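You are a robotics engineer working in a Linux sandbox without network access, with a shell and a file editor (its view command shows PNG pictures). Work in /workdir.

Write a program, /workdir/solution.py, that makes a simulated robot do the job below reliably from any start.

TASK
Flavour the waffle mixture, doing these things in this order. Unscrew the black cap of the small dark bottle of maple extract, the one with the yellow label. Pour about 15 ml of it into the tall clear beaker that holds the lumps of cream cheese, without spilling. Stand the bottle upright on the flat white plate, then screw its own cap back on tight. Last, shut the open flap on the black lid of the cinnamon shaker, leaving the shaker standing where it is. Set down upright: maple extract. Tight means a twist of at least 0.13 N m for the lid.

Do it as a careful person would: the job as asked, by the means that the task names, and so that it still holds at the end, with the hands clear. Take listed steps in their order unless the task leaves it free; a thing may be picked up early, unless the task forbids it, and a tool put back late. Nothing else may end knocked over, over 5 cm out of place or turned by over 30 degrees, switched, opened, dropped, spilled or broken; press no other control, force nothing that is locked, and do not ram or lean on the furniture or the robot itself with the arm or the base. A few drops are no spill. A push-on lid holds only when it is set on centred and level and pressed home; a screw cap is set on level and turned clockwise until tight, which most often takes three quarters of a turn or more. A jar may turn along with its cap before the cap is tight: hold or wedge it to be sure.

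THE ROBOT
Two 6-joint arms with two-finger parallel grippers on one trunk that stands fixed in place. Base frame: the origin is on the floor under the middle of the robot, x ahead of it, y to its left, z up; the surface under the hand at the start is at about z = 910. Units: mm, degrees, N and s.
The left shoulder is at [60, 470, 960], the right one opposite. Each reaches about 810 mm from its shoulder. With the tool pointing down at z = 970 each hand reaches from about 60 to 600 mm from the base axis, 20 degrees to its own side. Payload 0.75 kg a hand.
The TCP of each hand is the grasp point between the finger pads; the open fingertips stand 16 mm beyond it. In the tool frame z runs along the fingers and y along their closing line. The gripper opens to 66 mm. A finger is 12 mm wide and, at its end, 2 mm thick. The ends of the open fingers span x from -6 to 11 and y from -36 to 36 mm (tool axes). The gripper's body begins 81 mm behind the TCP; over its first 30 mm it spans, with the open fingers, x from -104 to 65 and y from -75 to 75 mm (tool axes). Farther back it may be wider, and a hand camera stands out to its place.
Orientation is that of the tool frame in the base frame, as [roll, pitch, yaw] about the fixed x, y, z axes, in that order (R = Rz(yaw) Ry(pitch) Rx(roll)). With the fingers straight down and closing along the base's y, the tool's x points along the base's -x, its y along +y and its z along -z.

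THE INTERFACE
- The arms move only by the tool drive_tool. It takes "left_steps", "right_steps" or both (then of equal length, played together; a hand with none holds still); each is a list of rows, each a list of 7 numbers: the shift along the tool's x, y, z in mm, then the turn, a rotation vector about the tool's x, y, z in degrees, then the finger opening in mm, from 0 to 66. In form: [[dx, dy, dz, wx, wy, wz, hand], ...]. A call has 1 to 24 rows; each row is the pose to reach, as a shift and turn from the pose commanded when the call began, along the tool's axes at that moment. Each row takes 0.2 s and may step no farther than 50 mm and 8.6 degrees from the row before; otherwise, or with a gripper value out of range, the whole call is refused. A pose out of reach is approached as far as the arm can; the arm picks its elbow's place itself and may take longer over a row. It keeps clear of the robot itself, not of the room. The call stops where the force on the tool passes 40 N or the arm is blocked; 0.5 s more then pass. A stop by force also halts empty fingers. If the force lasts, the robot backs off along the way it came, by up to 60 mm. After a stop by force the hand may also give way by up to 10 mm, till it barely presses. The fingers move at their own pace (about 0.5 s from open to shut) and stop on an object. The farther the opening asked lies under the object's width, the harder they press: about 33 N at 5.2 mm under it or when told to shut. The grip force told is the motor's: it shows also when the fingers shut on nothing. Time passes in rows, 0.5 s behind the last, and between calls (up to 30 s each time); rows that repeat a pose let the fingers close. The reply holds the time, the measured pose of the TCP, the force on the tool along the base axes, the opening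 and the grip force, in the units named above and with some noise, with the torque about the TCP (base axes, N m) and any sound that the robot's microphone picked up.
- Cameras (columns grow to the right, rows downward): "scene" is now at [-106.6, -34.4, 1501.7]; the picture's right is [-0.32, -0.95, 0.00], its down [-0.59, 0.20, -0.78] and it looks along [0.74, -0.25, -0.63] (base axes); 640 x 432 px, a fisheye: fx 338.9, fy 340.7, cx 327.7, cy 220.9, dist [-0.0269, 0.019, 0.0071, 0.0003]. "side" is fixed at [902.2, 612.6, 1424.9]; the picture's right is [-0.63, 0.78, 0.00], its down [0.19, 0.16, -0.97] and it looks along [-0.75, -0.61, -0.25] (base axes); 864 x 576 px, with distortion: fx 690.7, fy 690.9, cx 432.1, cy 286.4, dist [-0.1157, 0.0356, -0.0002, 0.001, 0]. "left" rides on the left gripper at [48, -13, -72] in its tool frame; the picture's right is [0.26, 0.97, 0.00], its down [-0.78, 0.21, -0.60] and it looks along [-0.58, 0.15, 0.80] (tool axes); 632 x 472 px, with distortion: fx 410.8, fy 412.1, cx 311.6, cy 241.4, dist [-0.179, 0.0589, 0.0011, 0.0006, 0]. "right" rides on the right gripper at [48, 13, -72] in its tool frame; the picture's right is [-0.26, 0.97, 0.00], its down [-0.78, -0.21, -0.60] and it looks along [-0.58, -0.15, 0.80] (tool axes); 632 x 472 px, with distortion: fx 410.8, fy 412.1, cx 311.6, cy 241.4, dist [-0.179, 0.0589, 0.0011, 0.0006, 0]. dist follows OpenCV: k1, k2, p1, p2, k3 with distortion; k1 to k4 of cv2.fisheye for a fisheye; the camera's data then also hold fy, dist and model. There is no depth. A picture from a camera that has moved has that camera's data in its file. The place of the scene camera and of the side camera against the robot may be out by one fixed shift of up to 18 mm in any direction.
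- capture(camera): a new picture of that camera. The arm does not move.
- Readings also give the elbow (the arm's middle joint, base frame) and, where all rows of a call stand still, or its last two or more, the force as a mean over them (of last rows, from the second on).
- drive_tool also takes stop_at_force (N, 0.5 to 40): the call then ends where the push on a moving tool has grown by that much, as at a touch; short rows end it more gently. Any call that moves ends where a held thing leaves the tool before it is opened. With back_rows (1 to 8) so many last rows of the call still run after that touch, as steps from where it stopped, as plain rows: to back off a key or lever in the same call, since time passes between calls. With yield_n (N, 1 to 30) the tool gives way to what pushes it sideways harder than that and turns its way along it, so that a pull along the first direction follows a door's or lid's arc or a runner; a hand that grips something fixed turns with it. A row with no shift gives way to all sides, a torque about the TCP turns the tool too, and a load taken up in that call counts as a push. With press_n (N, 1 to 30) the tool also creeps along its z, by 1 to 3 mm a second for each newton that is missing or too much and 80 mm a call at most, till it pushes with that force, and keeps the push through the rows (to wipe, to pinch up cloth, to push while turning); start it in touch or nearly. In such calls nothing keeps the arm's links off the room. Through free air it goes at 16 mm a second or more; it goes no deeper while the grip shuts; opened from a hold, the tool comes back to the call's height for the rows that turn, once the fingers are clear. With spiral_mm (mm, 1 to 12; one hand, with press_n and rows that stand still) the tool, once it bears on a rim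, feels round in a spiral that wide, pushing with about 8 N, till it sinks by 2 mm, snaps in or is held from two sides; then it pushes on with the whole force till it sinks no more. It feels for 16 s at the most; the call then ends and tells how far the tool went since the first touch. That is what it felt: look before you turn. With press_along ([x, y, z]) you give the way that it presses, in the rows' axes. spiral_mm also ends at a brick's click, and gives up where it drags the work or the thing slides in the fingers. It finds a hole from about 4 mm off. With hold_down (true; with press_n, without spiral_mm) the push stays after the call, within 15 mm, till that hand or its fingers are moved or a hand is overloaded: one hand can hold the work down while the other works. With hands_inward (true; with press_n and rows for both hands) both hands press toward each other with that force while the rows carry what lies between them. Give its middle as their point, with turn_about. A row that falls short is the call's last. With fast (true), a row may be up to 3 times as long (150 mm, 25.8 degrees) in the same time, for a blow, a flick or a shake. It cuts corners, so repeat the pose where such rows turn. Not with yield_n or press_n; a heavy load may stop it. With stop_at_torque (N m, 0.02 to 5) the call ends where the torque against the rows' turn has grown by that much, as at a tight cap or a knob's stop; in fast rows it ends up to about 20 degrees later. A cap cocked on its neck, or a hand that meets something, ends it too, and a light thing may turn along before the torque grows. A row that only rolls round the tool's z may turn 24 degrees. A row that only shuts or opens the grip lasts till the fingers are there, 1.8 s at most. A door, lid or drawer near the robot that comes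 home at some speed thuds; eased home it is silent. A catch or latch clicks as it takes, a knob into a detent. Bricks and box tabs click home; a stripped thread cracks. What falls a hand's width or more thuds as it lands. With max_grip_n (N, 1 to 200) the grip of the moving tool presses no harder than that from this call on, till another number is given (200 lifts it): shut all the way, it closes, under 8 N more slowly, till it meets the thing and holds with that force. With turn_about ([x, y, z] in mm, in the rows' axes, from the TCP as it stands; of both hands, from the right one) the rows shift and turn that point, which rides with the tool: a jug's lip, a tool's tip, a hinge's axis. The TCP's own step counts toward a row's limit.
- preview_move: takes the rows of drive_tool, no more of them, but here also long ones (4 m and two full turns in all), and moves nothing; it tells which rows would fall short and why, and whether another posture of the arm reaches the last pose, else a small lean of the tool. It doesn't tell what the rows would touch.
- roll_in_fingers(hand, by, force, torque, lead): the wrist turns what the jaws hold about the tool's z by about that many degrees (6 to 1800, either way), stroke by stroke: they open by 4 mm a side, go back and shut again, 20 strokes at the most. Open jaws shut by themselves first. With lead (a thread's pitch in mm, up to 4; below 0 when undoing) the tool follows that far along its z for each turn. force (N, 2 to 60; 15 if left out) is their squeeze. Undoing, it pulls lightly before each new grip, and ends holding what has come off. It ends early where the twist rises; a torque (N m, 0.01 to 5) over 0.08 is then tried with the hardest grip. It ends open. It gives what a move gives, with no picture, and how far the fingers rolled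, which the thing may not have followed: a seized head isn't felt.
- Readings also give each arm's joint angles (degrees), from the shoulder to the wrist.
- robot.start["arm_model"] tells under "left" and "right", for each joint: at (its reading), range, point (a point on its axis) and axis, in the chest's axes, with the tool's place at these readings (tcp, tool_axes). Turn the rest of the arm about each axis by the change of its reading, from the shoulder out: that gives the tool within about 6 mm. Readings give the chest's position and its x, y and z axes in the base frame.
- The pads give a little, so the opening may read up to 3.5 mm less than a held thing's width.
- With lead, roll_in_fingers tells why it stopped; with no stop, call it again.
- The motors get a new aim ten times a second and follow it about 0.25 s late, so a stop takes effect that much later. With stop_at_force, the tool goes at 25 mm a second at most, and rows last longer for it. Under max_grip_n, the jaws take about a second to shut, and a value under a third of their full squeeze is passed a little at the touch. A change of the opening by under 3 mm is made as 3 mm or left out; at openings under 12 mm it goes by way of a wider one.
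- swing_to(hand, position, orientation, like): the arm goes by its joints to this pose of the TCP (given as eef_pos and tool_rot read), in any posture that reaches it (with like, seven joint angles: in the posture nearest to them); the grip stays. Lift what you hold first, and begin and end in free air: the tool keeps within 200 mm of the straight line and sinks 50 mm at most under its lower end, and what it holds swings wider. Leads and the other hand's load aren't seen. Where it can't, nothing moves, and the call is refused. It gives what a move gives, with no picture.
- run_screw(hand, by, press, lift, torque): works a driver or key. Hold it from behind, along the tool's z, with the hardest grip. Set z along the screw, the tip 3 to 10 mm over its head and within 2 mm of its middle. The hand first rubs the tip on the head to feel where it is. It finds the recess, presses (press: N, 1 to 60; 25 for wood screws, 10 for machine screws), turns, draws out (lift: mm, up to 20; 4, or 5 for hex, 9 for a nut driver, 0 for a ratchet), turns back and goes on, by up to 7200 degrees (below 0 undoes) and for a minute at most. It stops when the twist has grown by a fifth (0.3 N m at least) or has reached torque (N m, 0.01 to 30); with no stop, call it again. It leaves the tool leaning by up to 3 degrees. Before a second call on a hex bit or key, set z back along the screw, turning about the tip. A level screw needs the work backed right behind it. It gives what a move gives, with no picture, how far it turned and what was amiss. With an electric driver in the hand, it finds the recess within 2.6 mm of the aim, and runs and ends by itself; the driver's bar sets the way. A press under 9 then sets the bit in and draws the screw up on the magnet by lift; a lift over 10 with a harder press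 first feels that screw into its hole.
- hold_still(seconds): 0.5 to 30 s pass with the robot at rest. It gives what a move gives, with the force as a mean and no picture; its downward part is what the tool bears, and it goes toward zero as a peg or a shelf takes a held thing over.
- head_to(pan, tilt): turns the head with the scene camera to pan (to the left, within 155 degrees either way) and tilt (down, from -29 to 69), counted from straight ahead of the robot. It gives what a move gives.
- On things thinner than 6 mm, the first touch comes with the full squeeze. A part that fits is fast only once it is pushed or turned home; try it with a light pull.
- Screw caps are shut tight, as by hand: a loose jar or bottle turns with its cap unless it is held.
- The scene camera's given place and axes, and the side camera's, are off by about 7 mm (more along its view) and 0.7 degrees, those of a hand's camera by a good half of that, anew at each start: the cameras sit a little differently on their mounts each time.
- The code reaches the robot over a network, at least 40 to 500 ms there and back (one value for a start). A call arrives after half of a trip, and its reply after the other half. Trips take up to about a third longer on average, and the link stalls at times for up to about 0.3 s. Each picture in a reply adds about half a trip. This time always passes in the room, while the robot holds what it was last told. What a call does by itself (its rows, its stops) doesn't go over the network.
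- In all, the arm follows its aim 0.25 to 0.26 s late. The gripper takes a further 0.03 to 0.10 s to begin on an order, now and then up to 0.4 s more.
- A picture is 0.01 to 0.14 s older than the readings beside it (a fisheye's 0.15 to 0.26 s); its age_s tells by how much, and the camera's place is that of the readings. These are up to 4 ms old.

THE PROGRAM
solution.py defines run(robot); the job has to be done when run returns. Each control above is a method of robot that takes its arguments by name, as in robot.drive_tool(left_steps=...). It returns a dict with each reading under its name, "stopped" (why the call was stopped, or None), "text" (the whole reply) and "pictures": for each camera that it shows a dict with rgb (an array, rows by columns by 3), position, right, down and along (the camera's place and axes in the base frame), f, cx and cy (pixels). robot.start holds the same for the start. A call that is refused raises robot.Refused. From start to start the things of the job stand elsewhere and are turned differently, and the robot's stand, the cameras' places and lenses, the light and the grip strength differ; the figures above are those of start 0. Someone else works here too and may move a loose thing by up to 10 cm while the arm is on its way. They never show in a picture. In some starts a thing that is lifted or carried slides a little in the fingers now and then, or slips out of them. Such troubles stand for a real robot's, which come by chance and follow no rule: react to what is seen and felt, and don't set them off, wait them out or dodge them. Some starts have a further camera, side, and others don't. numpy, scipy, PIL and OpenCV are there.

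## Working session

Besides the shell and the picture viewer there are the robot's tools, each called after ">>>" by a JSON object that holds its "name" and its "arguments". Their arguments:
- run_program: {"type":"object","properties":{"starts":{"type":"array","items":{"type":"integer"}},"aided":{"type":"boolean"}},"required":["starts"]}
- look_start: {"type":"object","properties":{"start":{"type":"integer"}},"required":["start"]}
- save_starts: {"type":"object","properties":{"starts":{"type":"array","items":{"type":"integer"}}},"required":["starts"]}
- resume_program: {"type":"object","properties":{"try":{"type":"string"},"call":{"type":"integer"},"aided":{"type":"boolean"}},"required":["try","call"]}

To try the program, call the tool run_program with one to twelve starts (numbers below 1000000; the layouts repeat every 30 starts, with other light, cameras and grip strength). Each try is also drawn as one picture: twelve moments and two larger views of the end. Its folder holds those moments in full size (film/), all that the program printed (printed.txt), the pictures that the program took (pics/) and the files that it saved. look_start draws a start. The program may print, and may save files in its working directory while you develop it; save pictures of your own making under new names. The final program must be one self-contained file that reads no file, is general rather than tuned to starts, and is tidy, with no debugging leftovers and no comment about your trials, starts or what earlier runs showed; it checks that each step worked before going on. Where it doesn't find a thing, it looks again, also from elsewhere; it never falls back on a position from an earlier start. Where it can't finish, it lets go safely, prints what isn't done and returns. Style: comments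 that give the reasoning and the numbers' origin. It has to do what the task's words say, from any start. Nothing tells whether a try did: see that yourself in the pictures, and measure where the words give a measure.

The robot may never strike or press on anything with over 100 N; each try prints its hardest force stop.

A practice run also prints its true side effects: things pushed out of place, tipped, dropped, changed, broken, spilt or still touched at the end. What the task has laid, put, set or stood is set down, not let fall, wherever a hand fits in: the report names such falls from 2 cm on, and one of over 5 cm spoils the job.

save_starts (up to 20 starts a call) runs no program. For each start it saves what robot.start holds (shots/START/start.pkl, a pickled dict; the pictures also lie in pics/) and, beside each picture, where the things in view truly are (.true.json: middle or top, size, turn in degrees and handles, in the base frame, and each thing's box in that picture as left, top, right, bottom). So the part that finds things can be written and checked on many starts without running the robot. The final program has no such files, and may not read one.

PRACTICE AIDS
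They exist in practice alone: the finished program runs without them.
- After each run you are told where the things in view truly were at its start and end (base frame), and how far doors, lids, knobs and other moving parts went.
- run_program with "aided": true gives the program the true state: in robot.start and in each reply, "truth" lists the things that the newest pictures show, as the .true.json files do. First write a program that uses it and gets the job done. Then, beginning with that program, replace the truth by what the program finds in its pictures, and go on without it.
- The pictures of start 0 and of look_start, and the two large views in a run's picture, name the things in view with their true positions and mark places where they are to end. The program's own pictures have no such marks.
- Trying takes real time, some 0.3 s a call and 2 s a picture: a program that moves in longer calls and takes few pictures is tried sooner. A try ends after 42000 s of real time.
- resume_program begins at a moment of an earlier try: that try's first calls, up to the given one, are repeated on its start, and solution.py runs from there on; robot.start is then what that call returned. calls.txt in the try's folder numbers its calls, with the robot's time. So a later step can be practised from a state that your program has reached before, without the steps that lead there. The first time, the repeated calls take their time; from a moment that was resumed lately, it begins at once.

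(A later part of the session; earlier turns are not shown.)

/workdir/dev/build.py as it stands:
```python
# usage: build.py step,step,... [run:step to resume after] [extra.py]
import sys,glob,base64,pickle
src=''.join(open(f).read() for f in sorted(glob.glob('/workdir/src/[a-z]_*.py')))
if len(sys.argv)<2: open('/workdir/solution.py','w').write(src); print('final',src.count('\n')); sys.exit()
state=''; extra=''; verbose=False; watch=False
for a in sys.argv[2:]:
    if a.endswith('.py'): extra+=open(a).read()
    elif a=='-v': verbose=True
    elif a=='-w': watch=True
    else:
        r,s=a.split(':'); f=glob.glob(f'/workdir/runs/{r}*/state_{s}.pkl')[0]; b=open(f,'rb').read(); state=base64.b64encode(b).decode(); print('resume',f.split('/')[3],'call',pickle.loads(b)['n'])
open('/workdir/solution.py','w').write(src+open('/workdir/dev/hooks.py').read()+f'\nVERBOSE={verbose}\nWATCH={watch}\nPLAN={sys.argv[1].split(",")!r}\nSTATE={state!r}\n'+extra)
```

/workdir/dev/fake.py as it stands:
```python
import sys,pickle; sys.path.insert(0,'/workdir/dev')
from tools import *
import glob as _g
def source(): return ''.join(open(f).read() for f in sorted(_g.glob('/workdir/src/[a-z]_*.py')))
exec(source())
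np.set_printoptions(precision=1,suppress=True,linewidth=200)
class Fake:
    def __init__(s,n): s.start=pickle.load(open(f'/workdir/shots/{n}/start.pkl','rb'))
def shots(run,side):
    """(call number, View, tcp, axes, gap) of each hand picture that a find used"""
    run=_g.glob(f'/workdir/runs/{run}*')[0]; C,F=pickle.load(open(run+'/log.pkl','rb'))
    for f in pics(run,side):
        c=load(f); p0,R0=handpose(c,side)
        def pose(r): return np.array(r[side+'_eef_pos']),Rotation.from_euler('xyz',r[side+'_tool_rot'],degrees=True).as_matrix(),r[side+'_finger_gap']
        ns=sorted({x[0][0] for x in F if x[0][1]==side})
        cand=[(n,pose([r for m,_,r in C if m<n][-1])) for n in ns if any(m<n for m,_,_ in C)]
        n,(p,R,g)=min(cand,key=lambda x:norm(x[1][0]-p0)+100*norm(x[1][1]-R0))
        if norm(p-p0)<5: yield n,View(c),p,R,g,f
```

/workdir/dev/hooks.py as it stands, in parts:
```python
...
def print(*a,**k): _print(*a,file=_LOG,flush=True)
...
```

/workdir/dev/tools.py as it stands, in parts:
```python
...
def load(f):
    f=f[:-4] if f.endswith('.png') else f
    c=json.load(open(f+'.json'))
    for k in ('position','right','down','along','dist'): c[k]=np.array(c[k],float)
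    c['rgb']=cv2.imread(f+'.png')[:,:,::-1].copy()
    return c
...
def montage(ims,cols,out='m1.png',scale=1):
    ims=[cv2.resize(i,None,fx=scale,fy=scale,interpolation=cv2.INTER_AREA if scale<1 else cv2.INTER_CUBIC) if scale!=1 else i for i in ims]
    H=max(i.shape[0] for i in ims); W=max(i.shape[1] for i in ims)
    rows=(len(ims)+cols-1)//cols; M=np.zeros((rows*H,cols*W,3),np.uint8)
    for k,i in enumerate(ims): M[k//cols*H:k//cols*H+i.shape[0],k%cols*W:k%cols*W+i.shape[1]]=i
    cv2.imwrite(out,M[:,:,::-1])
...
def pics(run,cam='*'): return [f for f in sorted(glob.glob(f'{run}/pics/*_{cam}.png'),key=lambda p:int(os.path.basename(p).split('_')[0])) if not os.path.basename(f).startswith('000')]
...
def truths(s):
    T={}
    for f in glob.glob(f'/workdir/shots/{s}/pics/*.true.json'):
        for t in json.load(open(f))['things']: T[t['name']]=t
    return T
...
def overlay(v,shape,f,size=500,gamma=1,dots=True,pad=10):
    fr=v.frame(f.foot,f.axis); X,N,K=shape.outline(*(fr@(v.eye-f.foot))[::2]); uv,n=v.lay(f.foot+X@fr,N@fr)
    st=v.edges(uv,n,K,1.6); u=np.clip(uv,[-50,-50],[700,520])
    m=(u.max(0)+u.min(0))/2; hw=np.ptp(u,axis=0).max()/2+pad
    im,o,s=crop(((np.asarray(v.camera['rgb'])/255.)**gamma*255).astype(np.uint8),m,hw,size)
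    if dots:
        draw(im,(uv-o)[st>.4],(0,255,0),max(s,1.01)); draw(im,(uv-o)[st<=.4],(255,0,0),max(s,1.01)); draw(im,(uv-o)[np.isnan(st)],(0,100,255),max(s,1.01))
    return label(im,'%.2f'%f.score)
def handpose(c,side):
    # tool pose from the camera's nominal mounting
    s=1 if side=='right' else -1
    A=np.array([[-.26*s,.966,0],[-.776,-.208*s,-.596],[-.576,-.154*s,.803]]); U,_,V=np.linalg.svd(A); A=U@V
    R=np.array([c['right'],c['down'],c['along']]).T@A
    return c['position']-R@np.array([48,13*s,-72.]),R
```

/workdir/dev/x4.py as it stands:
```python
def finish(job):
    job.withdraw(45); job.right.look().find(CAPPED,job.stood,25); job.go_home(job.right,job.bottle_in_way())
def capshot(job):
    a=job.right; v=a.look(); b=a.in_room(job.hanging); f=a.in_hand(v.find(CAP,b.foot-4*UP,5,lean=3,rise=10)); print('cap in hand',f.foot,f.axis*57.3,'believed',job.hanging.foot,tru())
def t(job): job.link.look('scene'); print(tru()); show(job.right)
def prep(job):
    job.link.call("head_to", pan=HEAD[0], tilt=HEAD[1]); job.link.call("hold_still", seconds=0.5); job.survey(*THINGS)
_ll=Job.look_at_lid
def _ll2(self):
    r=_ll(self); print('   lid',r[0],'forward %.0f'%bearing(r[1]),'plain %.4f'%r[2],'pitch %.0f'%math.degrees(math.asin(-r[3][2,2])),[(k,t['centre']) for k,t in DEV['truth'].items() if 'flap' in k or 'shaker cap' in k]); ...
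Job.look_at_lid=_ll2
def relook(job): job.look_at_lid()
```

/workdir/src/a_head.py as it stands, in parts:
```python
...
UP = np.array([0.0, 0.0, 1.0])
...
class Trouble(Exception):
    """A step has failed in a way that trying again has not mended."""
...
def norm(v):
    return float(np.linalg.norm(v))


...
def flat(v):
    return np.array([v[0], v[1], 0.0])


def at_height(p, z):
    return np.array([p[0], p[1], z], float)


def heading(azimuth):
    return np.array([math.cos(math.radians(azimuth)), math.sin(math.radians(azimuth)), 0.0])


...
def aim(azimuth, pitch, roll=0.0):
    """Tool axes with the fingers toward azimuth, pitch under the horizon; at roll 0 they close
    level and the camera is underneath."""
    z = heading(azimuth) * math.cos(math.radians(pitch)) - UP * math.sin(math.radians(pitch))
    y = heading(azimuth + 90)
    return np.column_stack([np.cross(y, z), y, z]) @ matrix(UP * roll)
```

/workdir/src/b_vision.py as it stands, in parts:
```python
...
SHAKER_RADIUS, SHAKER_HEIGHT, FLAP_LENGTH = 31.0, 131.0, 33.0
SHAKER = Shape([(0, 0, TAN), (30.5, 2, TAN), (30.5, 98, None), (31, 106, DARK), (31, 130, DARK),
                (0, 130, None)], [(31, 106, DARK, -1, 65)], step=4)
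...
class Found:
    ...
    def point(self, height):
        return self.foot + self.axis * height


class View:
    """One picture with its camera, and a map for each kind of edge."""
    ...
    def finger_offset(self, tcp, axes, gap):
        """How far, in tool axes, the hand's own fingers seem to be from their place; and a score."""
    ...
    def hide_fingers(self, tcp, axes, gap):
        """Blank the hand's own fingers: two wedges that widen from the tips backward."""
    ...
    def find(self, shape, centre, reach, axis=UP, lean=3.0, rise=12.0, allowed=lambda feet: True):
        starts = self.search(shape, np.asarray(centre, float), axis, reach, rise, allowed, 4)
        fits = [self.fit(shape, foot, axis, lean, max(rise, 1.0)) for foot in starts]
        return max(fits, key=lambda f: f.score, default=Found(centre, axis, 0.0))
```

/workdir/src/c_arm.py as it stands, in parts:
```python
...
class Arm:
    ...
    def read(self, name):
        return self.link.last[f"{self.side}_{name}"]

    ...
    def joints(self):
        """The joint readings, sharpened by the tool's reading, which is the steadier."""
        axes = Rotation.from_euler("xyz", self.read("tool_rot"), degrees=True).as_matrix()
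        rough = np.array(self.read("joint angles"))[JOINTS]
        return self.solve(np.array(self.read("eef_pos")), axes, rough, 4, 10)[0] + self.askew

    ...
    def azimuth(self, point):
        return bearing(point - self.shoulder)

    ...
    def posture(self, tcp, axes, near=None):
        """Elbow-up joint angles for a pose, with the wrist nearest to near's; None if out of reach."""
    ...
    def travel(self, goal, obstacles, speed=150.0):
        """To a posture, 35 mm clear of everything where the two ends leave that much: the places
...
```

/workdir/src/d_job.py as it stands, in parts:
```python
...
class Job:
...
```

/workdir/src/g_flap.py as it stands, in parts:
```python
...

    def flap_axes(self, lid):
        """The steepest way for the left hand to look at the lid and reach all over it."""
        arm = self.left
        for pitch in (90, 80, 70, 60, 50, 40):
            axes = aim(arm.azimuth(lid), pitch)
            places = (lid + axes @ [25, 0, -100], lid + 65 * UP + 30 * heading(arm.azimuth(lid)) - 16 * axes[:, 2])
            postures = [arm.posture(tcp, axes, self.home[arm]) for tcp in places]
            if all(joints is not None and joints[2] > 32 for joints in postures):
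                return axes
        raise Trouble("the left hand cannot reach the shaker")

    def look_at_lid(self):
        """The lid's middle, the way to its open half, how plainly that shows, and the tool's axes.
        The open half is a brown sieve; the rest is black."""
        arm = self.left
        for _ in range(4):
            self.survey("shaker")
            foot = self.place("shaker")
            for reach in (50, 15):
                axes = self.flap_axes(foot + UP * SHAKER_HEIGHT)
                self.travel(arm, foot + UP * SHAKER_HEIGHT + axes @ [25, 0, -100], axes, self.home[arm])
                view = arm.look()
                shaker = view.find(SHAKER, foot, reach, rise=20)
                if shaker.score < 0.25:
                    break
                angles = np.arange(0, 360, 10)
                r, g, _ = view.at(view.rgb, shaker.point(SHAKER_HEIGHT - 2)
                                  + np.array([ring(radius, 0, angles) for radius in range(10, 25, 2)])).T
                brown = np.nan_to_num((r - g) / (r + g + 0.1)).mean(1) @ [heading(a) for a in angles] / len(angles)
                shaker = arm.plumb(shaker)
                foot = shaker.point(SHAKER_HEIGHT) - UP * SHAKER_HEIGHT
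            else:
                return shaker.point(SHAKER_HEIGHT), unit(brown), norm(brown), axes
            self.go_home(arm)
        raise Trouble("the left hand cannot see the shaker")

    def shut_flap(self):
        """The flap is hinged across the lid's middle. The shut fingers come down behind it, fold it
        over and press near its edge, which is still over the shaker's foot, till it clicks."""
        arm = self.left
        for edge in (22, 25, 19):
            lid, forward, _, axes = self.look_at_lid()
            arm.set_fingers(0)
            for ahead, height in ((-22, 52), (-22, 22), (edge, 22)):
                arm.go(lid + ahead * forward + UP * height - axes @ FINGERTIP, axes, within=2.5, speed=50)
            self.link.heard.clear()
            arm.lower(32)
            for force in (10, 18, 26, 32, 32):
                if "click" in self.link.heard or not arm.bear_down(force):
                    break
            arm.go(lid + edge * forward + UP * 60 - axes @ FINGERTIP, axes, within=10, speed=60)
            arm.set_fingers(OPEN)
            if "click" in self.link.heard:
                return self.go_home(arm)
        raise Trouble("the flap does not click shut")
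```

View /workdir/m1.png

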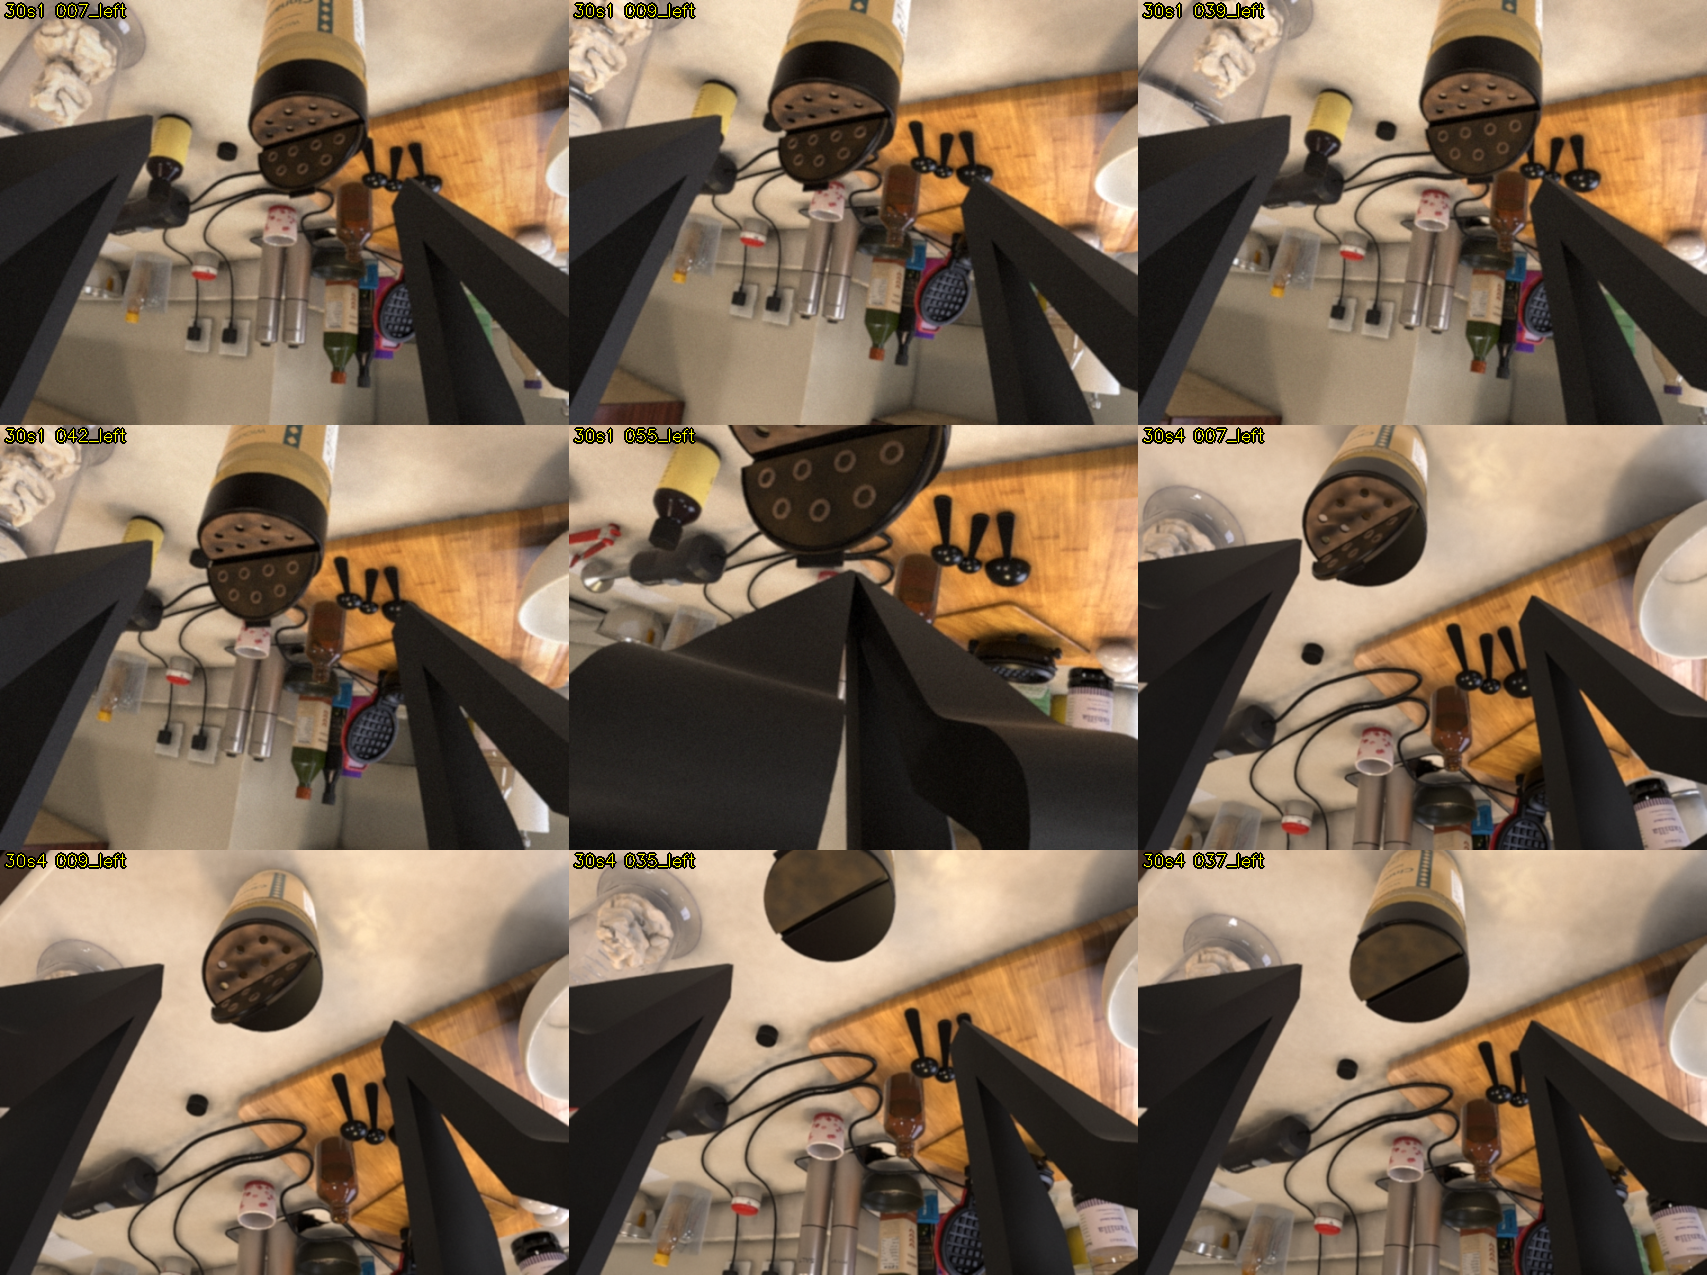

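```bash
cd /workdir; python3 - <<'E'
s=open('src/g_flap.py').read()
old=s[s.index("    def flap_axes"):s.index("    def look_at_lid")]
new='''    def flap_poses(self, foot):
        """The steepest way for the left hand to reach all over the lid, and the place from which its
        camera then has the whole shaker between the fingers."""
        arm = self.left
        for pitch in (90, 80, 70, 60, 50, 40):
            axes = aim(arm.azimuth(foot), pitch)
            lookout = foot + UP * SHAKER_HEIGHT / 2 + axes @ [70, 0, -160]
            farthest = foot + UP * (SHAKER_HEIGHT + 50) + 30 * heading(arm.azimuth(foot)) - 16 * axes[:, 2]
            postures = [arm.posture(tcp, axes, self.home[arm]) for tcp in (lookout, farthest)]
            if all(joints is not None and joints[2] > 32 for joints in postures):
                return lookout, axes
        raise Trouble("the left hand cannot reach the shaker")

'''
s=s.replace(old,new)
s=s.replace('''                axes = self.flap_axes(foot + UP * SHAKER_HEIGHT)
                self.travel(arm, foot + UP * SHAKER_HEIGHT + axes @ [25, 0, -100], axes, self.home[arm])
''','''                lookout, axes = self.flap_poses(foot)
                self.travel(arm, lookout, axes, self.home[arm])
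''')
s=s.replace("for reach in (50, 15):","for reach in (60, 25):")
s=s.replace("((-22, 52), (-22, 22), (edge, 22))","((-25, 50), (-25, 24), (edge, 22))")
open('src/g_flap.py','w').write(s)
E
cat > dev/t25.py <<'E'
exec(open('/workdir/dev/fake.py').read())
for s in range(20):
    T=truths(s); j=Job(Fake(s)); k=[t for n,t in T.items() if n.startswith('cinnamon')][0]; p=at_height(k['centre'],910)
    lo,ax=j.flap_poses(p); b=np.array(T['mixing beaker']['centre']); m=np.array(T['maple extract bottle']['centre']); pl=np.array(T['side plate']['centre'])
    print(s,p[:2],'r %.0f'%norm(flat(p-j.left.shoulder)),'pitch %.0f'%math.degrees(math.asin(-ax[2,2])),'beaker',b[:2],'d %.0f'%norm(flat(b-p)),'rL %.0f'%norm(flat(b-j.left.shoulder)),'bottle',m[:2],'rR %.0f'%norm(flat(m-j.right.shoulder)),'db %.0f'%norm(flat(m-b)),'plate',pl[:2],'rR %.0f'%norm(flat(pl-j.right.shoulder)),'db %.0f'%norm(flat(pl-b)))
E
python3 dev/t25.py
```

```text
0 [379. 180.] r 431 pitch 90 beaker [375.  64.] d 116 rL 514 bottle [473. -79.] rR 569 db 173 plate [ 350. -232.] rR 375 db 297
1 [479.  80.] r 572 pitch 60 beaker [ 419. -100.] d 190 rL 674 bottle [ 551. -137.] rR 593 db 137 plate [ 445. -391.] rR 393 db 292
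2 [379. 180.] r 431 pitch 90 beaker [316.   0.] d 191 rL 535 bottle [ 265. -144.] rR 385 db 153 plate [ 335. -310.] rR 318 db 311
3 [429. 230.] r 440 pitch 90 beaker [496. 120.] d 129 rL 559 bottle [457.   2.] rR 617 db 124 plate [ 385. -221.] rR 409 db 359
4 [379. 130.] r 466 pitch 80 beaker [340. -63.] d 197 rL 602 bottle [ 296. -269.] rR 310 db 211 plate [ 345. -424.] rR 289 db 361
5 [379. 180.] r 431 pitch 90 beaker [424.  46.] d 141 rL 559 bottle [ 349. -127.] rR 448 db 189 plate [ 327. -289.] rR 322 db 349
6 [379. 180.] r 431 pitch 90 beaker [326.  47.] d 143 rL 500 bottle [ 355. -183.] rR 412 db 232 plate [ 390. -313.] rR 366 db 366
7 [379. 180.] r 431 pitch 90 beaker [416.  36.] d 149 rL 561 bottle [ 374. -193.] rR 419 db 233 plate [ 329. -374.] rR 286 db 419
8 [379. 180.] r 431 pitch 90 beaker [450.  46.] d 152 rL 576 bottle [364.  30.] rR 585 db 87 plate [ 342. -172.] rR 410 db 243
9 [429. 130.] r 502 pitch 70 beaker [500.  18.] d 133 rL 631 bottle [ 475. -138.] rR 531 db 158 plate [ 376. -448.] rR 317 db 482
10 [429. 130.] r 502 pitch 70 beaker [474. -24.] d 160 rL 645 bottle [368.  -5.] rR 558 db 108 plate [ 414. -222.] rR 432 db 207
11 [579. 280.] r 553 pitch 60 beaker [605. 125.] d 157 rL 645 bottle [562. -35.] rR 664 db 166 plate [ 535. -244.] rR 526 db 376
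12 [429. 130.] r 502 pitch 70 beaker [479. -65.] d 201 rL 680 bottle [ 498. -167.] rR 533 db 104 plate [ 410. -331.] rR 377 db 275
13 [379. 130.] r 466 pitch 80 beaker [370. -47.] d 177 rL 603 bottle [ 299. -184.] rR 373 db 154 plate [ 347. -331.] rR 319 db 285
14 [429. 180.] r 469 pitch 80 beaker [382.  33.] d 154 rL 543 bottle [ 419. -144.] rR 485 db 181 plate [ 400. -334.] rR 366 db 367
15 [479.  80.] r 572 pitch 60 beaker [403. -79.] d 176 rL 647 bottle [ 540. -167.] rR 568 db 163 plate [ 460. -373.] rR 412 db 299
16 [429. 330.] r 395 pitch 90 beaker [410. 200.] d 131 rL 442 bottle [457. -51.] rR 577 db 255 plate [ 402. -225.] rR 421 db 425
17 [429. 130.] r 502 pitch 70 beaker [428.  -2.] d 132 rL 599 bottle [ 313. -133.] rR 421 db 174 plate [ 434. -389.] rR 383 db 387
18 [379. 180.] r 431 pitch 90 beaker [416.   4.] d 180 rL 586 bottle [278. -71.] rR 455 db 157 plate [ 379. -323.] rR 351 db 329
19 [529. 330.] r 489 pitch 80 beaker [544. 172.] d 159 rL 568 bottle [420.  98.] rR 672 db 144 plate [ 485. -251.] rR 478 db 427
```

```bash
cd /workdir; python3 dev/build.py prep,shut_flap dev/x4.py
```

```text
(no output)
```

>>> {"name": "run_program", "arguments": {"starts": [1,11,9], "aided": true}}

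```text
start 1: the program ran to its end; ended at 129 s after 93 calls; force stops 2, the hardest at 40 N; side effects: none; picture: runs/031_start1/film.png
truly, at the start (base frame, mm): maple extract bottle middle [551.0, -137.0, 955.0], turned 64.0 degrees; mixing beaker middle [419.0, -100.0, 1005.0], turned 9.0 degrees; side plate middle [445.0, -391.0, 920.0], turned 161.0 degrees; cinnamon shaker flap middle [479.0, 80.0, 1055.0], turned to 88.0 degrees (shut 0.0, open 110.0); tongs middle [614.0, -531.0, 925.0], turned -90.0 degrees; cream cheese slice middle [421.0, -115.0, 971.0]; blender button middle [675.0, -332.0, 969.0], slid to -0.0 (shut 0.0, open 3.0); stick blender middle [675.0, -441.0, 940.0], turned -90.0 degrees; cream cheese lump middle [415.0, -101.0, 939.0]; lid middle [551.0, -137.0, 995.0], turned 64.0 degrees
truly, at the end (base frame, mm): maple extract bottle middle [551.0, -137.0, 955.0], turned 64.0 degrees; mixing beaker middle [419.0, -100.0, 1005.0], turned 9.0 degrees; side plate middle [445.0, -391.0, 920.0], turned 161.0 degrees; cinnamon shaker flap middle [467.0, 79.0, 1050.0], turned to 40.6 degrees (shut 0.0, open 110.0); cinnamon shaker cap middle [478.0, 80.0, 1029.0], turned -89.0 degrees; cinnamon shaker middle [478.0, 80.0, 972.0], turned -89.0 degrees; lid middle [551.0, -137.0, 995.0], turned 64.0 degrees; cream cheese slice middle [421.0, -115.0, 971.0]; cream cheese lump middle [415.0, -101.0, 939.0]; teaspoon measure middle [695.0, 37.0, 935.0], turned 166.0 degrees; half teaspoon measure middle [720.0, 57.0, 933.0], turned 160.0 degrees; cereal bowl middle [664.0, 277.0, 962.0], turned -90.0 degrees; sweetener bottle cap middle [618.0, -115.0, 917.0], turned -90.0 degrees; amber sweetener bottle middle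 [749.0, -6.0, 976.0], turned -90.0 degrees; tablespoon measure middle [731.0, 85.0, 938.0], turned 173.0 degrees; cutlery drawer middle [546.0, 65.0, 758.0], slid to 0.0 (shut 0.0, open 360.0)
truly, parts that move: cinnamon shaker flap turns from 0 (shut) to 110 (open) degrees: 88 at the start, 40.6 to 88 on the way, 40.6 at the end; blender button slides from 0 (shut) to 3 (open) mm: -0 at the start, -0 to -0 on the way, -0 at the end; cutlery drawer slides from 0 (shut) to 360 (open) mm: 0 at the start, 0 to 0 on the way, 0 at the end
the flap does not click shut")
<run_path>.Trouble: the flap does not click shut

start 11: the program ran to its end; ended at 143 s after 90 calls; force stops 3, the hardest at 40 N; side effects: none; picture: runs/031_start11/film.png
truly, at the start (base frame, mm): maple extract bottle middle [562.0, -35.0, 955.0], turned 61.0 degrees; mixing beaker middle [605.0, 125.0, 1005.0], turned 98.0 degrees; side plate middle [535.0, -244.0, 920.0], turned 134.0 degrees; cinnamon shaker flap middle [579.0, 280.0, 1055.0], turned to 88.0 degrees (shut 0.0, open 110.0); cinnamon shaker cap middle [580.0, 280.0, 1029.0], turned -90.0 degrees; cinnamon shaker middle [580.0, 280.0, 972.0], turned -90.0 degrees
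truly, at the end (base frame, mm): maple extract bottle middle [562.0, -35.0, 955.0], turned 61.0 degrees; mixing beaker middle [605.0, 125.0, 1005.0], turned 98.0 degrees; side plate middle [535.0, -244.0, 920.0], turned 134.0 degrees; cinnamon shaker flap middle [582.0, 279.0, 1055.0], turned to 109.2 degrees (shut 0.0, open 110.0); cinnamon shaker cap middle [578.0, 278.0, 1029.0], turned -85.0 degrees; cinnamon shaker middle [578.0, 278.0, 972.0], turned -85.0 degrees; cream cheese slice middle [620.0, 127.0, 971.0]; cream cheese lump middle [606.0, 121.0, 939.0]; teaspoon measure middle [795.0, 237.0, 935.0], turned 166.0 degrees; half teaspoon measure middle [820.0, 257.0, 933.0], turned 160.0 degrees; cereal bowl middle [764.0, 477.0, 962.0], turned -90.0 degrees; amber sweetener bottle middle [849.0, 194.0, 976.0], turned -90.0 degrees; sweetener bottle cap middle [718.0, 85.0, 917.0], turned -90.0 degrees; tablespoon measure middle [831.0, 285.0, 938.0], turned 173.0 degrees; lid middle [562.0, -35.0, 995.0], turned 61.0 degrees; cutlery drawer middle [646.0, 265.0, 758.0], slid to 0.0 (shut 0.0, open 360.0)
truly, parts that move: cinnamon shaker flap turns from 0 (shut) to 110 (open) degrees: 88 at the start, 88 to 110 on the way, 109.2 at the end; cutlery drawer slides from 0 (shut) to 360 (open) mm: 0 at the start, 0 to 0 on the way, 0 at the end
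the flap does not click shut")
<run_path>.Trouble: the flap does not click shut

start 9: the program ran to its end; ended at 103 s after 63 calls; force stops 2, the hardest at 40 N; side effects: none; picture: runs/031_start9/film.png
truly, at the start (base frame, mm): maple extract bottle middle [475.0, -138.0, 955.0], turned 114.0 degrees; mixing beaker middle [500.0, 18.0, 1005.0], turned 178.0 degrees; side plate middle [376.0, -448.0, 920.0], turned 40.0 degrees; cinnamon shaker flap middle [429.0, 130.0, 1055.0], turned to 88.0 degrees (shut 0.0, open 110.0); tongs middle [564.0, -481.0, 925.0], turned -90.0 degrees; cinnamon shaker cap middle [430.0, 130.0, 1029.0], turned -90.0 degrees; cereal bowl middle [614.0, 327.0, 962.0], turned -90.0 degrees; lid middle [475.0, -138.0, 995.0], turned 114.0 degrees; cinnamon shaker middle [430.0, 130.0, 972.0], turned -90.0 degrees; stick blender middle [625.0, -391.0, 940.0], turned -90.0 degrees; blender button middle [625.0, -282.0, 969.0], slid to -0.0 (shut 0.0, open 3.0)
truly, at the end (base frame, mm): maple extract bottle middle [475.0, -138.0, 955.0], turned 114.0 degrees; mixing beaker middle [500.0, 18.0, 1005.0], turned 178.0 degrees; side plate middle [376.0, -448.0, 920.0], turned 40.0 degrees; cinnamon shaker flap middle [425.0, 126.0, 1043.0], turned to 10.0 degrees (shut 0.0, open 110.0); cinnamon shaker cap middle [438.0, 129.0, 1029.0], turned -79.0 degrees; cinnamon shaker middle [438.0, 129.0, 972.0], turned -79.0 degrees; cream cheese slice middle [501.0, 32.0, 971.0]; cream cheese lump middle [504.0, 18.0, 939.0]; cereal bowl middle [614.0, 327.0, 962.0], turned -90.0 degrees; tongs middle [564.0, -481.0, 925.0], turned -90.0 degrees; teaspoon measure middle [645.0, 87.0, 935.0], turned 166.0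 degrees; lid middle [475.0, -138.0, 995.0], turned 114.0 degrees; half teaspoon measure middle [670.0, 107.0, 933.0], turned 160.0 degrees; tablespoon measure middle [681.0, 135.0, 938.0], turned 173.0 degrees; sweetener bottle cap middle [568.0, -65.0, 917.0], turned -90.0 degrees; cutlery drawer middle [496.0, 115.0, 758.0], slid to 0.0 (shut 0.0, open 360.0)
truly, parts that move: cinnamon shaker flap turns from 0 (shut) to 110 (open) degrees: 88 at the start, 10 to 110 on the way, 10 at the end; blender button slides from 0 (shut) to 3 (open) mm: -0 at the start, -0 to -0 on the way, -0 at the end; cutlery drawer slides from 0 (shut) to 360 (open) mm: 0 at the start, 0 to 0 on the way, 0 at the end
list()}")
<run_path>.Trouble: the left hand cannot reach [466.0, 112.0, 1103.0]
```

```bash
cd /workdir; for s in 1 11 9; do echo S$s; grep -v "bear\|fingers" runs/031_start$s/log.txt | cut -c1-150; done; cat > dev/t26.py <<'E'
exec(open('/workdir/dev/fake.py').read())
ims=[]
for run in sys.argv[1:]:
    R=glob.glob(f'/workdir/runs/{run}')[0]; C,F=pickle.load(open(R+'/log.pkl','rb'))
    j=Job(Fake(0))
    for n,v,p,A,g,f in list(shots(run,'left'))[:3]:
        off,sc=v.finger_offset(p,A,g); v.eye=v.eye-A@off; v.hide_fingers(p,A,g)
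        c=[x for x in F if x[0][0]==n][0]
        fo=v.find(SHAKER,at_height(c[2],910),60,rise=20); print(run,n,fo.foot,fo.axis[:2]*57.3,'%.2f'%fo.score,fo.point(131))
        ims.append(overlay(v,SHAKER,fo,440,gamma=.7,pad=40))
montage(ims,3)
E
python3 dev/t26.py 031_start1 031_start11 031_start9
```

```text
S1
== prep call 3 t 2.8 real 7 maple  [551.0, -137.0, 955.0] y64.0 t0 | lid [551.0, -137.0, 995.0] y64.0 t0 | rel 0
   find (6, 'left') SHAKER 0.50 [474.6  85.3 898.7] d [ 13.   13.1 -11.3] lean [3.8 0. ]
   find (8, 'left') SHAKER 0.46 [497.8  83.2 909.1] d [ 0.1 -1.7 -2.8] lean [ 2.3 -1.9]
   lid [ 509.3   73.5 1055.2] forward -35 plain 0.0020 pitch 50 [('cinnamon shaker flap', [479.0, 80.0, 1055.0]), ('cinnamon shaker cap', [480.0, 80.0
   lower 27 True [ 524.3   65.2 1091.4] by [  0.7  -0.7 -27. ] 
   STOP 31 stopped in row 1 (left hand): the force on the tool passed its limit at 40 N (the readings are from after the stop); the commanded pose is 
   find (36, 'left') SHAKER 0.51 [511.7  72.6 923.5] d [52.7 -0.8 13.5] lean [-0.9  1.4]
   find (38, 'left') SHAKER 0.45 [502.5  81.6 916.3] d [-3.6  1.   0.6] lean [ 0.2 -0.5]
   lid [ 503.7   79.  1049.8] forward 90 plain 0.0021 pitch 50 [('cinnamon shaker flap', [472.0, 81.0, 1054.0]), ('cinnamon shaker cap', [478.0, 81.0,
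   lower 54 True [ 498.9  108.3 1088.8] by [ -2.    4.4 -23.4] 
   find (64, 'left') SHAKER 0.52 [507.3  76.9 916.9] d [48.2  3.8  6.9] lean [0.1 0.2]
   find (66, 'left') SHAKER 0.48 [504.2  79.1 917.9] d [-3.9  1.2  1. ] lean [ 0.1 -0.5]
   lid [ 505.    76.7 1051. ] forward 20 plain 0.0030 pitch 50 [('cinnamon shaker flap', [467.0, 80.0, 1050.0]), ('cinnamon shaker cap', [478.0, 81.0,
   lower 83 True [ 518.7   88.8 1087.4] by [  0.9  -2.1 -21.6] 
   STOP 88 stopped in row 1 (left hand): the force on the tool passed its limit at 40 N (the readings are from after the stop); the commanded pose is 
FAIL shut_flap [('shut_flap', 1403)] <run_path>.Trouble: the flap does not click shut
    90 left [ 517.2   89.4 1125.8] q [39.4 23.6 53.2  1.2 63.4 -1.7] lead [ 0.1  0.8 -0.6 -0.1 -0.   0.1] gap 65.9 F [-0.7, 0.5, 3.9] T -0.03
    90 right [ 300.3 -469.1 1158.5] q [ -0.1 -19.4  90.9   0.4 108.8   0.2] lead [ 0.2  0.  -0.1 -0.3  0.  -0. ] gap 65.9 F [-0.4, -0.3, 0.5] T 0.02
S11
== prep call 3 t 3.2 real 7 maple  [562.0, -35.0, 955.0] y61.0 t0
   find (6, 'left') SHAKER 0.59 [581.6 278.6 899.9] d [  1.6  -4.9 -10.1] lean [3.6 2.4]
   find (8, 'left') SHAKER 0.57 [603.2 293.  910.3] d [-0.3  0.6 -1.5] lean [ 0.  -0.3]
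   lid [ 603.4  291.2 1041.8] forward -29 plain 0.0014 pitch 60 [('cinnamon shaker flap', [579.0, 280.0, 1055.0]), ('cinnamon shaker cap', [580.0, 280
   lower 24 True [ 619.7  281.9 1077.7] by [  0.8  -2.  -14.2] 
   STOP 28 stopped in row 1 (left hand): the force on the tool passed its limit at 40 N (the readings are from after the stop); the commanded pose is 
   find (33, 'left') SHAKER 0.57 [604.8 289.3 910.1] d [27.7  6.5  0.1] lean [ 1.2 -0.1]
   find (35, 'left') SHAKER 0.50 [604.6 286.9 916.1] d [-7.3 -2.   0.6] lean [ 1.4 -0.3]
   lid [ 612.   285.  1054.5] forward 6 plain 0.0085 pitch 50 [('cinnamon shaker flap', [581.0, 279.0, 1055.0]), ('cinnamon shaker cap', [577.0, 279.0
   lower 55 True [ 629.1  289.3 1091.3] by [ -3.6  -0.4 -22.3] 
   STOP 59 stopped in row 1 (left hand): the force on the tool passed its limit at 40 N (the readings are from after the stop); the commanded pose is 
   find (64, 'left') SHAKER 0.55 [623.5 286.4 918.9] d [44.3  4.2  8.9] lean [ 0.5 -0.2]
   find (66, 'left') SHAKER 0.47 [617.9 282.1 924.6] d [-8.8 -3.   2.8] lean [-0.2  0.1]
   lid [ 617.   282.7 1054.7] forward 32 plain 0.0032 pitch 50 [('cinnamon shaker flap', [583.0, 279.0, 1055.0]), ('cinnamon shaker cap', [579.0, 278.
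   lower 80 True [ 627.5  292.9 1093.4] by [  3.    0.2 -10.9] 
   STOP 85 stopped in row 1 (left hand): the force on the tool passed its limit at 40 N (the readings are from after the stop); the commanded pose is 
FAIL shut_flap [('shut_flap', 1403)] <run_path>.Trouble: the flap does not click shut
    87 left [ 625.3  295.  1131.1] q [17.1 23.1 53.1  0.3 63.9 -1.5] lead [-0.2  0.9 -0.5  0.3  0.1  0.1] gap 65.7 F [-15.0, 5.6, -7.4] T 0.0
    87 right [ 300.6 -469.8 1158.3] q [  0.1 -19.1  90.6  -0.1 109.    0.3] lead [-0.1 -0.1  0.1  0.1 -0.2  0. ] gap 65.9 F [0.0, 0.3, 1.0] T 0.02
S9
== prep call 3 t 3.0 real 7 maple  [475.0, -138.0, 955.0] y114.0 t0 | lid [475.0, -138.0, 995.0] y114.0 t0 | rel 0
   find (6, 'left') SHAKER 0.35 [448.  135.9 894.3] d [ 13.1  -9.9 -15.7] lean [-3.5  2.1]
   find (8, 'left') SHAKER 0.45 [430.7 146.4 887.2] d [ 7.6 -4.3  6.5] lean [-3.9  1.5]
   lid [ 402.9  157.1 1009.5] forward -67 plain 0.0003 pitch 80 [('cinnamon shaker flap', [429.0, 130.0, 1055.0]), ('cinnamon shaker cap', [430.0, 130
   lower 17 True [ 411.1  135.4 1045.7] by [ 0.6 -3.9 -2.2] 
   find (27, 'left') SHAKER 0.32 [387.9 174.8 901.4] d [-56.5  25.5  -8.6] lean [ 1.  -0.9]
   find (29, 'left') SHAKER 0.43 [405.  158.9 885.1] d [ 10.2 -10.  -19.5] lean [ 0.1 -0.9]
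   lid [ 405.8  151.6 1017.3] forward -163 plain 0.0030 pitch 90 [('cinnamon shaker flap', [436.0, 128.0, 1055.0]), ('cinnamon shaker cap', [432.0, 12
   STOP 41 stopped in row 1 (left hand): the force on the tool passed its limit at 40 N (the readings are from after the stop); the commanded pose is 
   lower 48 True [ 384.8  141.1 1059.6] by [-1.3  0.9 -1.3] 
   STOP 52 stopped in row 1 (left hand): the force on the tool passed its limit at 40 N (the readings are from after the stop); the commanded pose is 
   find (57, 'left') SHAKER 0.47 [400.8 166.  890.4] d [-41.8  21.4 -19.6] lean [ 3.3 -5. ]
   find (59, 'left') SHAKER 0.63 [426.2 128.6 898.2] d [ 3.3 -3.4 -9.4] lean [ 2.  -1.9]
   lid [ 440.3  114.7 1036.3] forward 177 plain 0.0056 pitch 80 [('cinnamon shaker flap', [425.0, 126.0, 1043.0]), ('cinnamon shaker cap', [438.0, 129
FAIL shut_flap [('shut_flap', 1393), ('go', 639), ('needed', 573)] <run_path>.Trouble: the left hand cannot reach [466.0, 112.0, 1103.0]
    60 left [ 358.   192.7 1117.9] q [42.9  2.2 77.   0.1 88.9 -0.2] lead [ 0.1  0.9 -0.4 -0.  -0.  -0.1] gap 0.0 F [-7.0, 6.5, -4.7] T 0.04
    60 right [ 299.9 -469.8 1158.1] q [  0.  -19.2  90.8   0.  109.1   0.2] lead [-0.1 -0.   0.   0.1 -0.2 -0.1] gap 65.9 F [-0.2, 0.4, 0.0] T -0.01
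031_start1 6 [520.6  72.  925.9] [-0. -0.] 0.01 [ 520.6   72.  1056.9]
031_start1 8 [549.9 114.8 929.6] [0.1 0.1] 0.02 [ 550.1  115.  1060.6]Traceback (most recent call last):
  File "/workdir/dev/t26.py", line 8, in <module>
    c=[x for x in F if x[0][0]==n][0]
      ~~~~~~~~~~~~~~~~~~~~~~~~~~~~^^^
IndexError: list index out of range
```

View /workdir/m1.png

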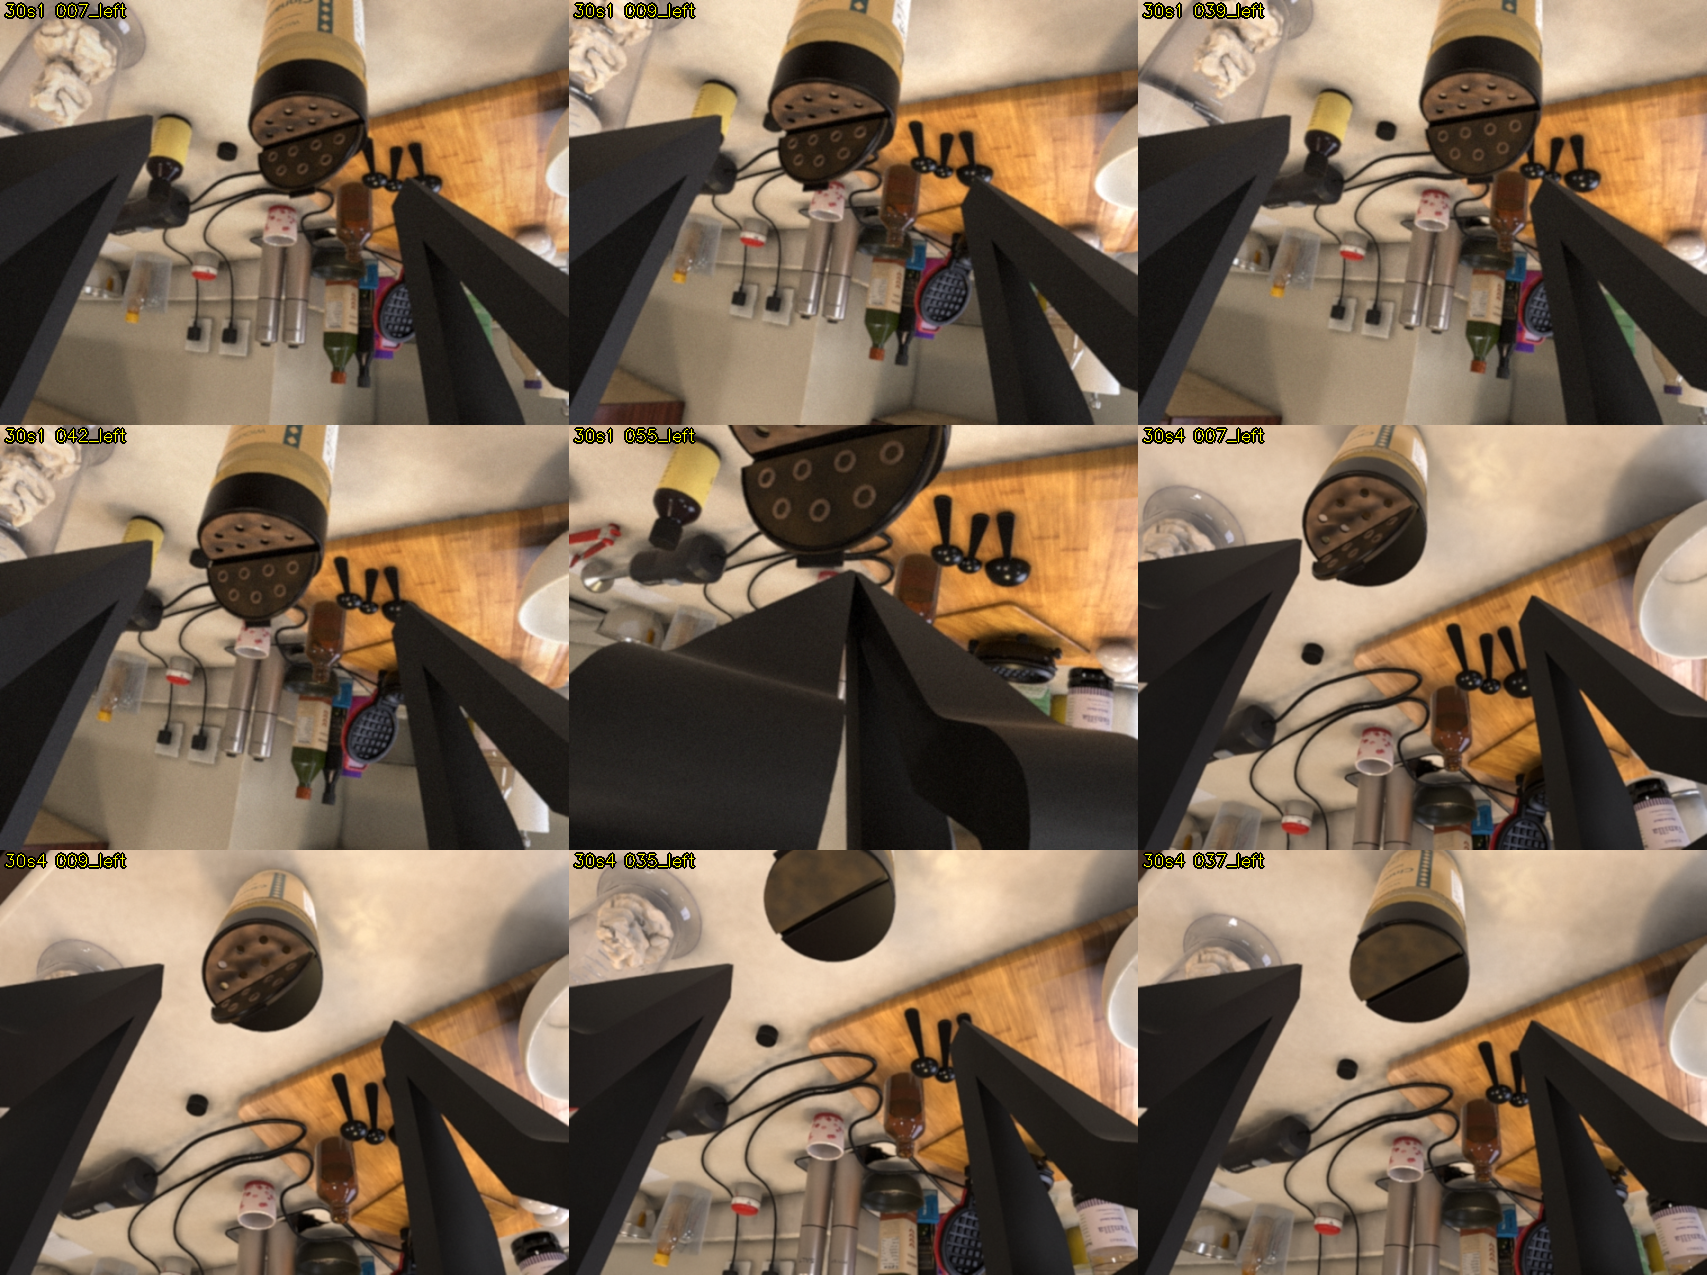

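```bash
cd /workdir; cat > dev/t26.py <<'E'
exec(open('/workdir/dev/fake.py').read())
ims=[]
for run in sys.argv[1:]:
    R=glob.glob(f'/workdir/runs/{run}')[0]; s=int(run.split('start')[1])
    k=[t for n,t in truths(s).items() if n.startswith('cinnamon')][0]; foot=at_height(k['centre'],910)
    for f in pics(R,'left')[:3]:
        c=load(f); v=View(c); p,A=handpose(c,'left'); g=66
        off,sc=v.finger_offset(p,A,g); v.eye=v.eye-A@off; v.hide_fingers(p,A,g)
        fo=v.find(SHAKER,foot,60,rise=20); print(run,fo.foot,fo.axis[:2]*57.3,'%.2f'%fo.score,fo.point(131))
        ims.append(overlay(v,SHAKER,fo,440,gamma=.7,pad=40))
montage(ims,3)
E
python3 dev/t26.py 031_start1 031_start11 031_start9
```

```text
031_start1 [474.9  85.8 898.6] [ 3.7 -0.1] 0.50 [ 483.4   85.6 1029.3]
031_start1 [510.8  50.9 887.6] [2.2 2.5] 0.45 [ 515.8   56.5 1018.4]
031_start1 [472.5  86.7 897.9] [ 3.9 -0.1] 0.49 [ 481.5   86.5 1028.6]
031_start11 [582.4 278.1 900. ] [3.5 2.4] 0.59 [ 590.4  283.5 1030.6]
031_start11 [581.3 278.6 901.3] [3.4 2.3] 0.58 [ 589.   283.9 1032. ]
031_start11 [580.1 277.9 897.4] [4.3 2. ] 0.57 [ 589.9  282.4 1027.9]
031_start9 [434.5 141.7 897.3] [0.9 0. ] 0.34 [ 436.5  141.7 1028.3]
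031_start9 [454.5 131.6 897.6] [-6.9  3.2] 0.45 [ 438.8  139.  1027.4]
031_start9 [442.4 147.8 893.5] [-1.3 -4.4] 0.46 [ 439.4  137.8 1024.1]
```

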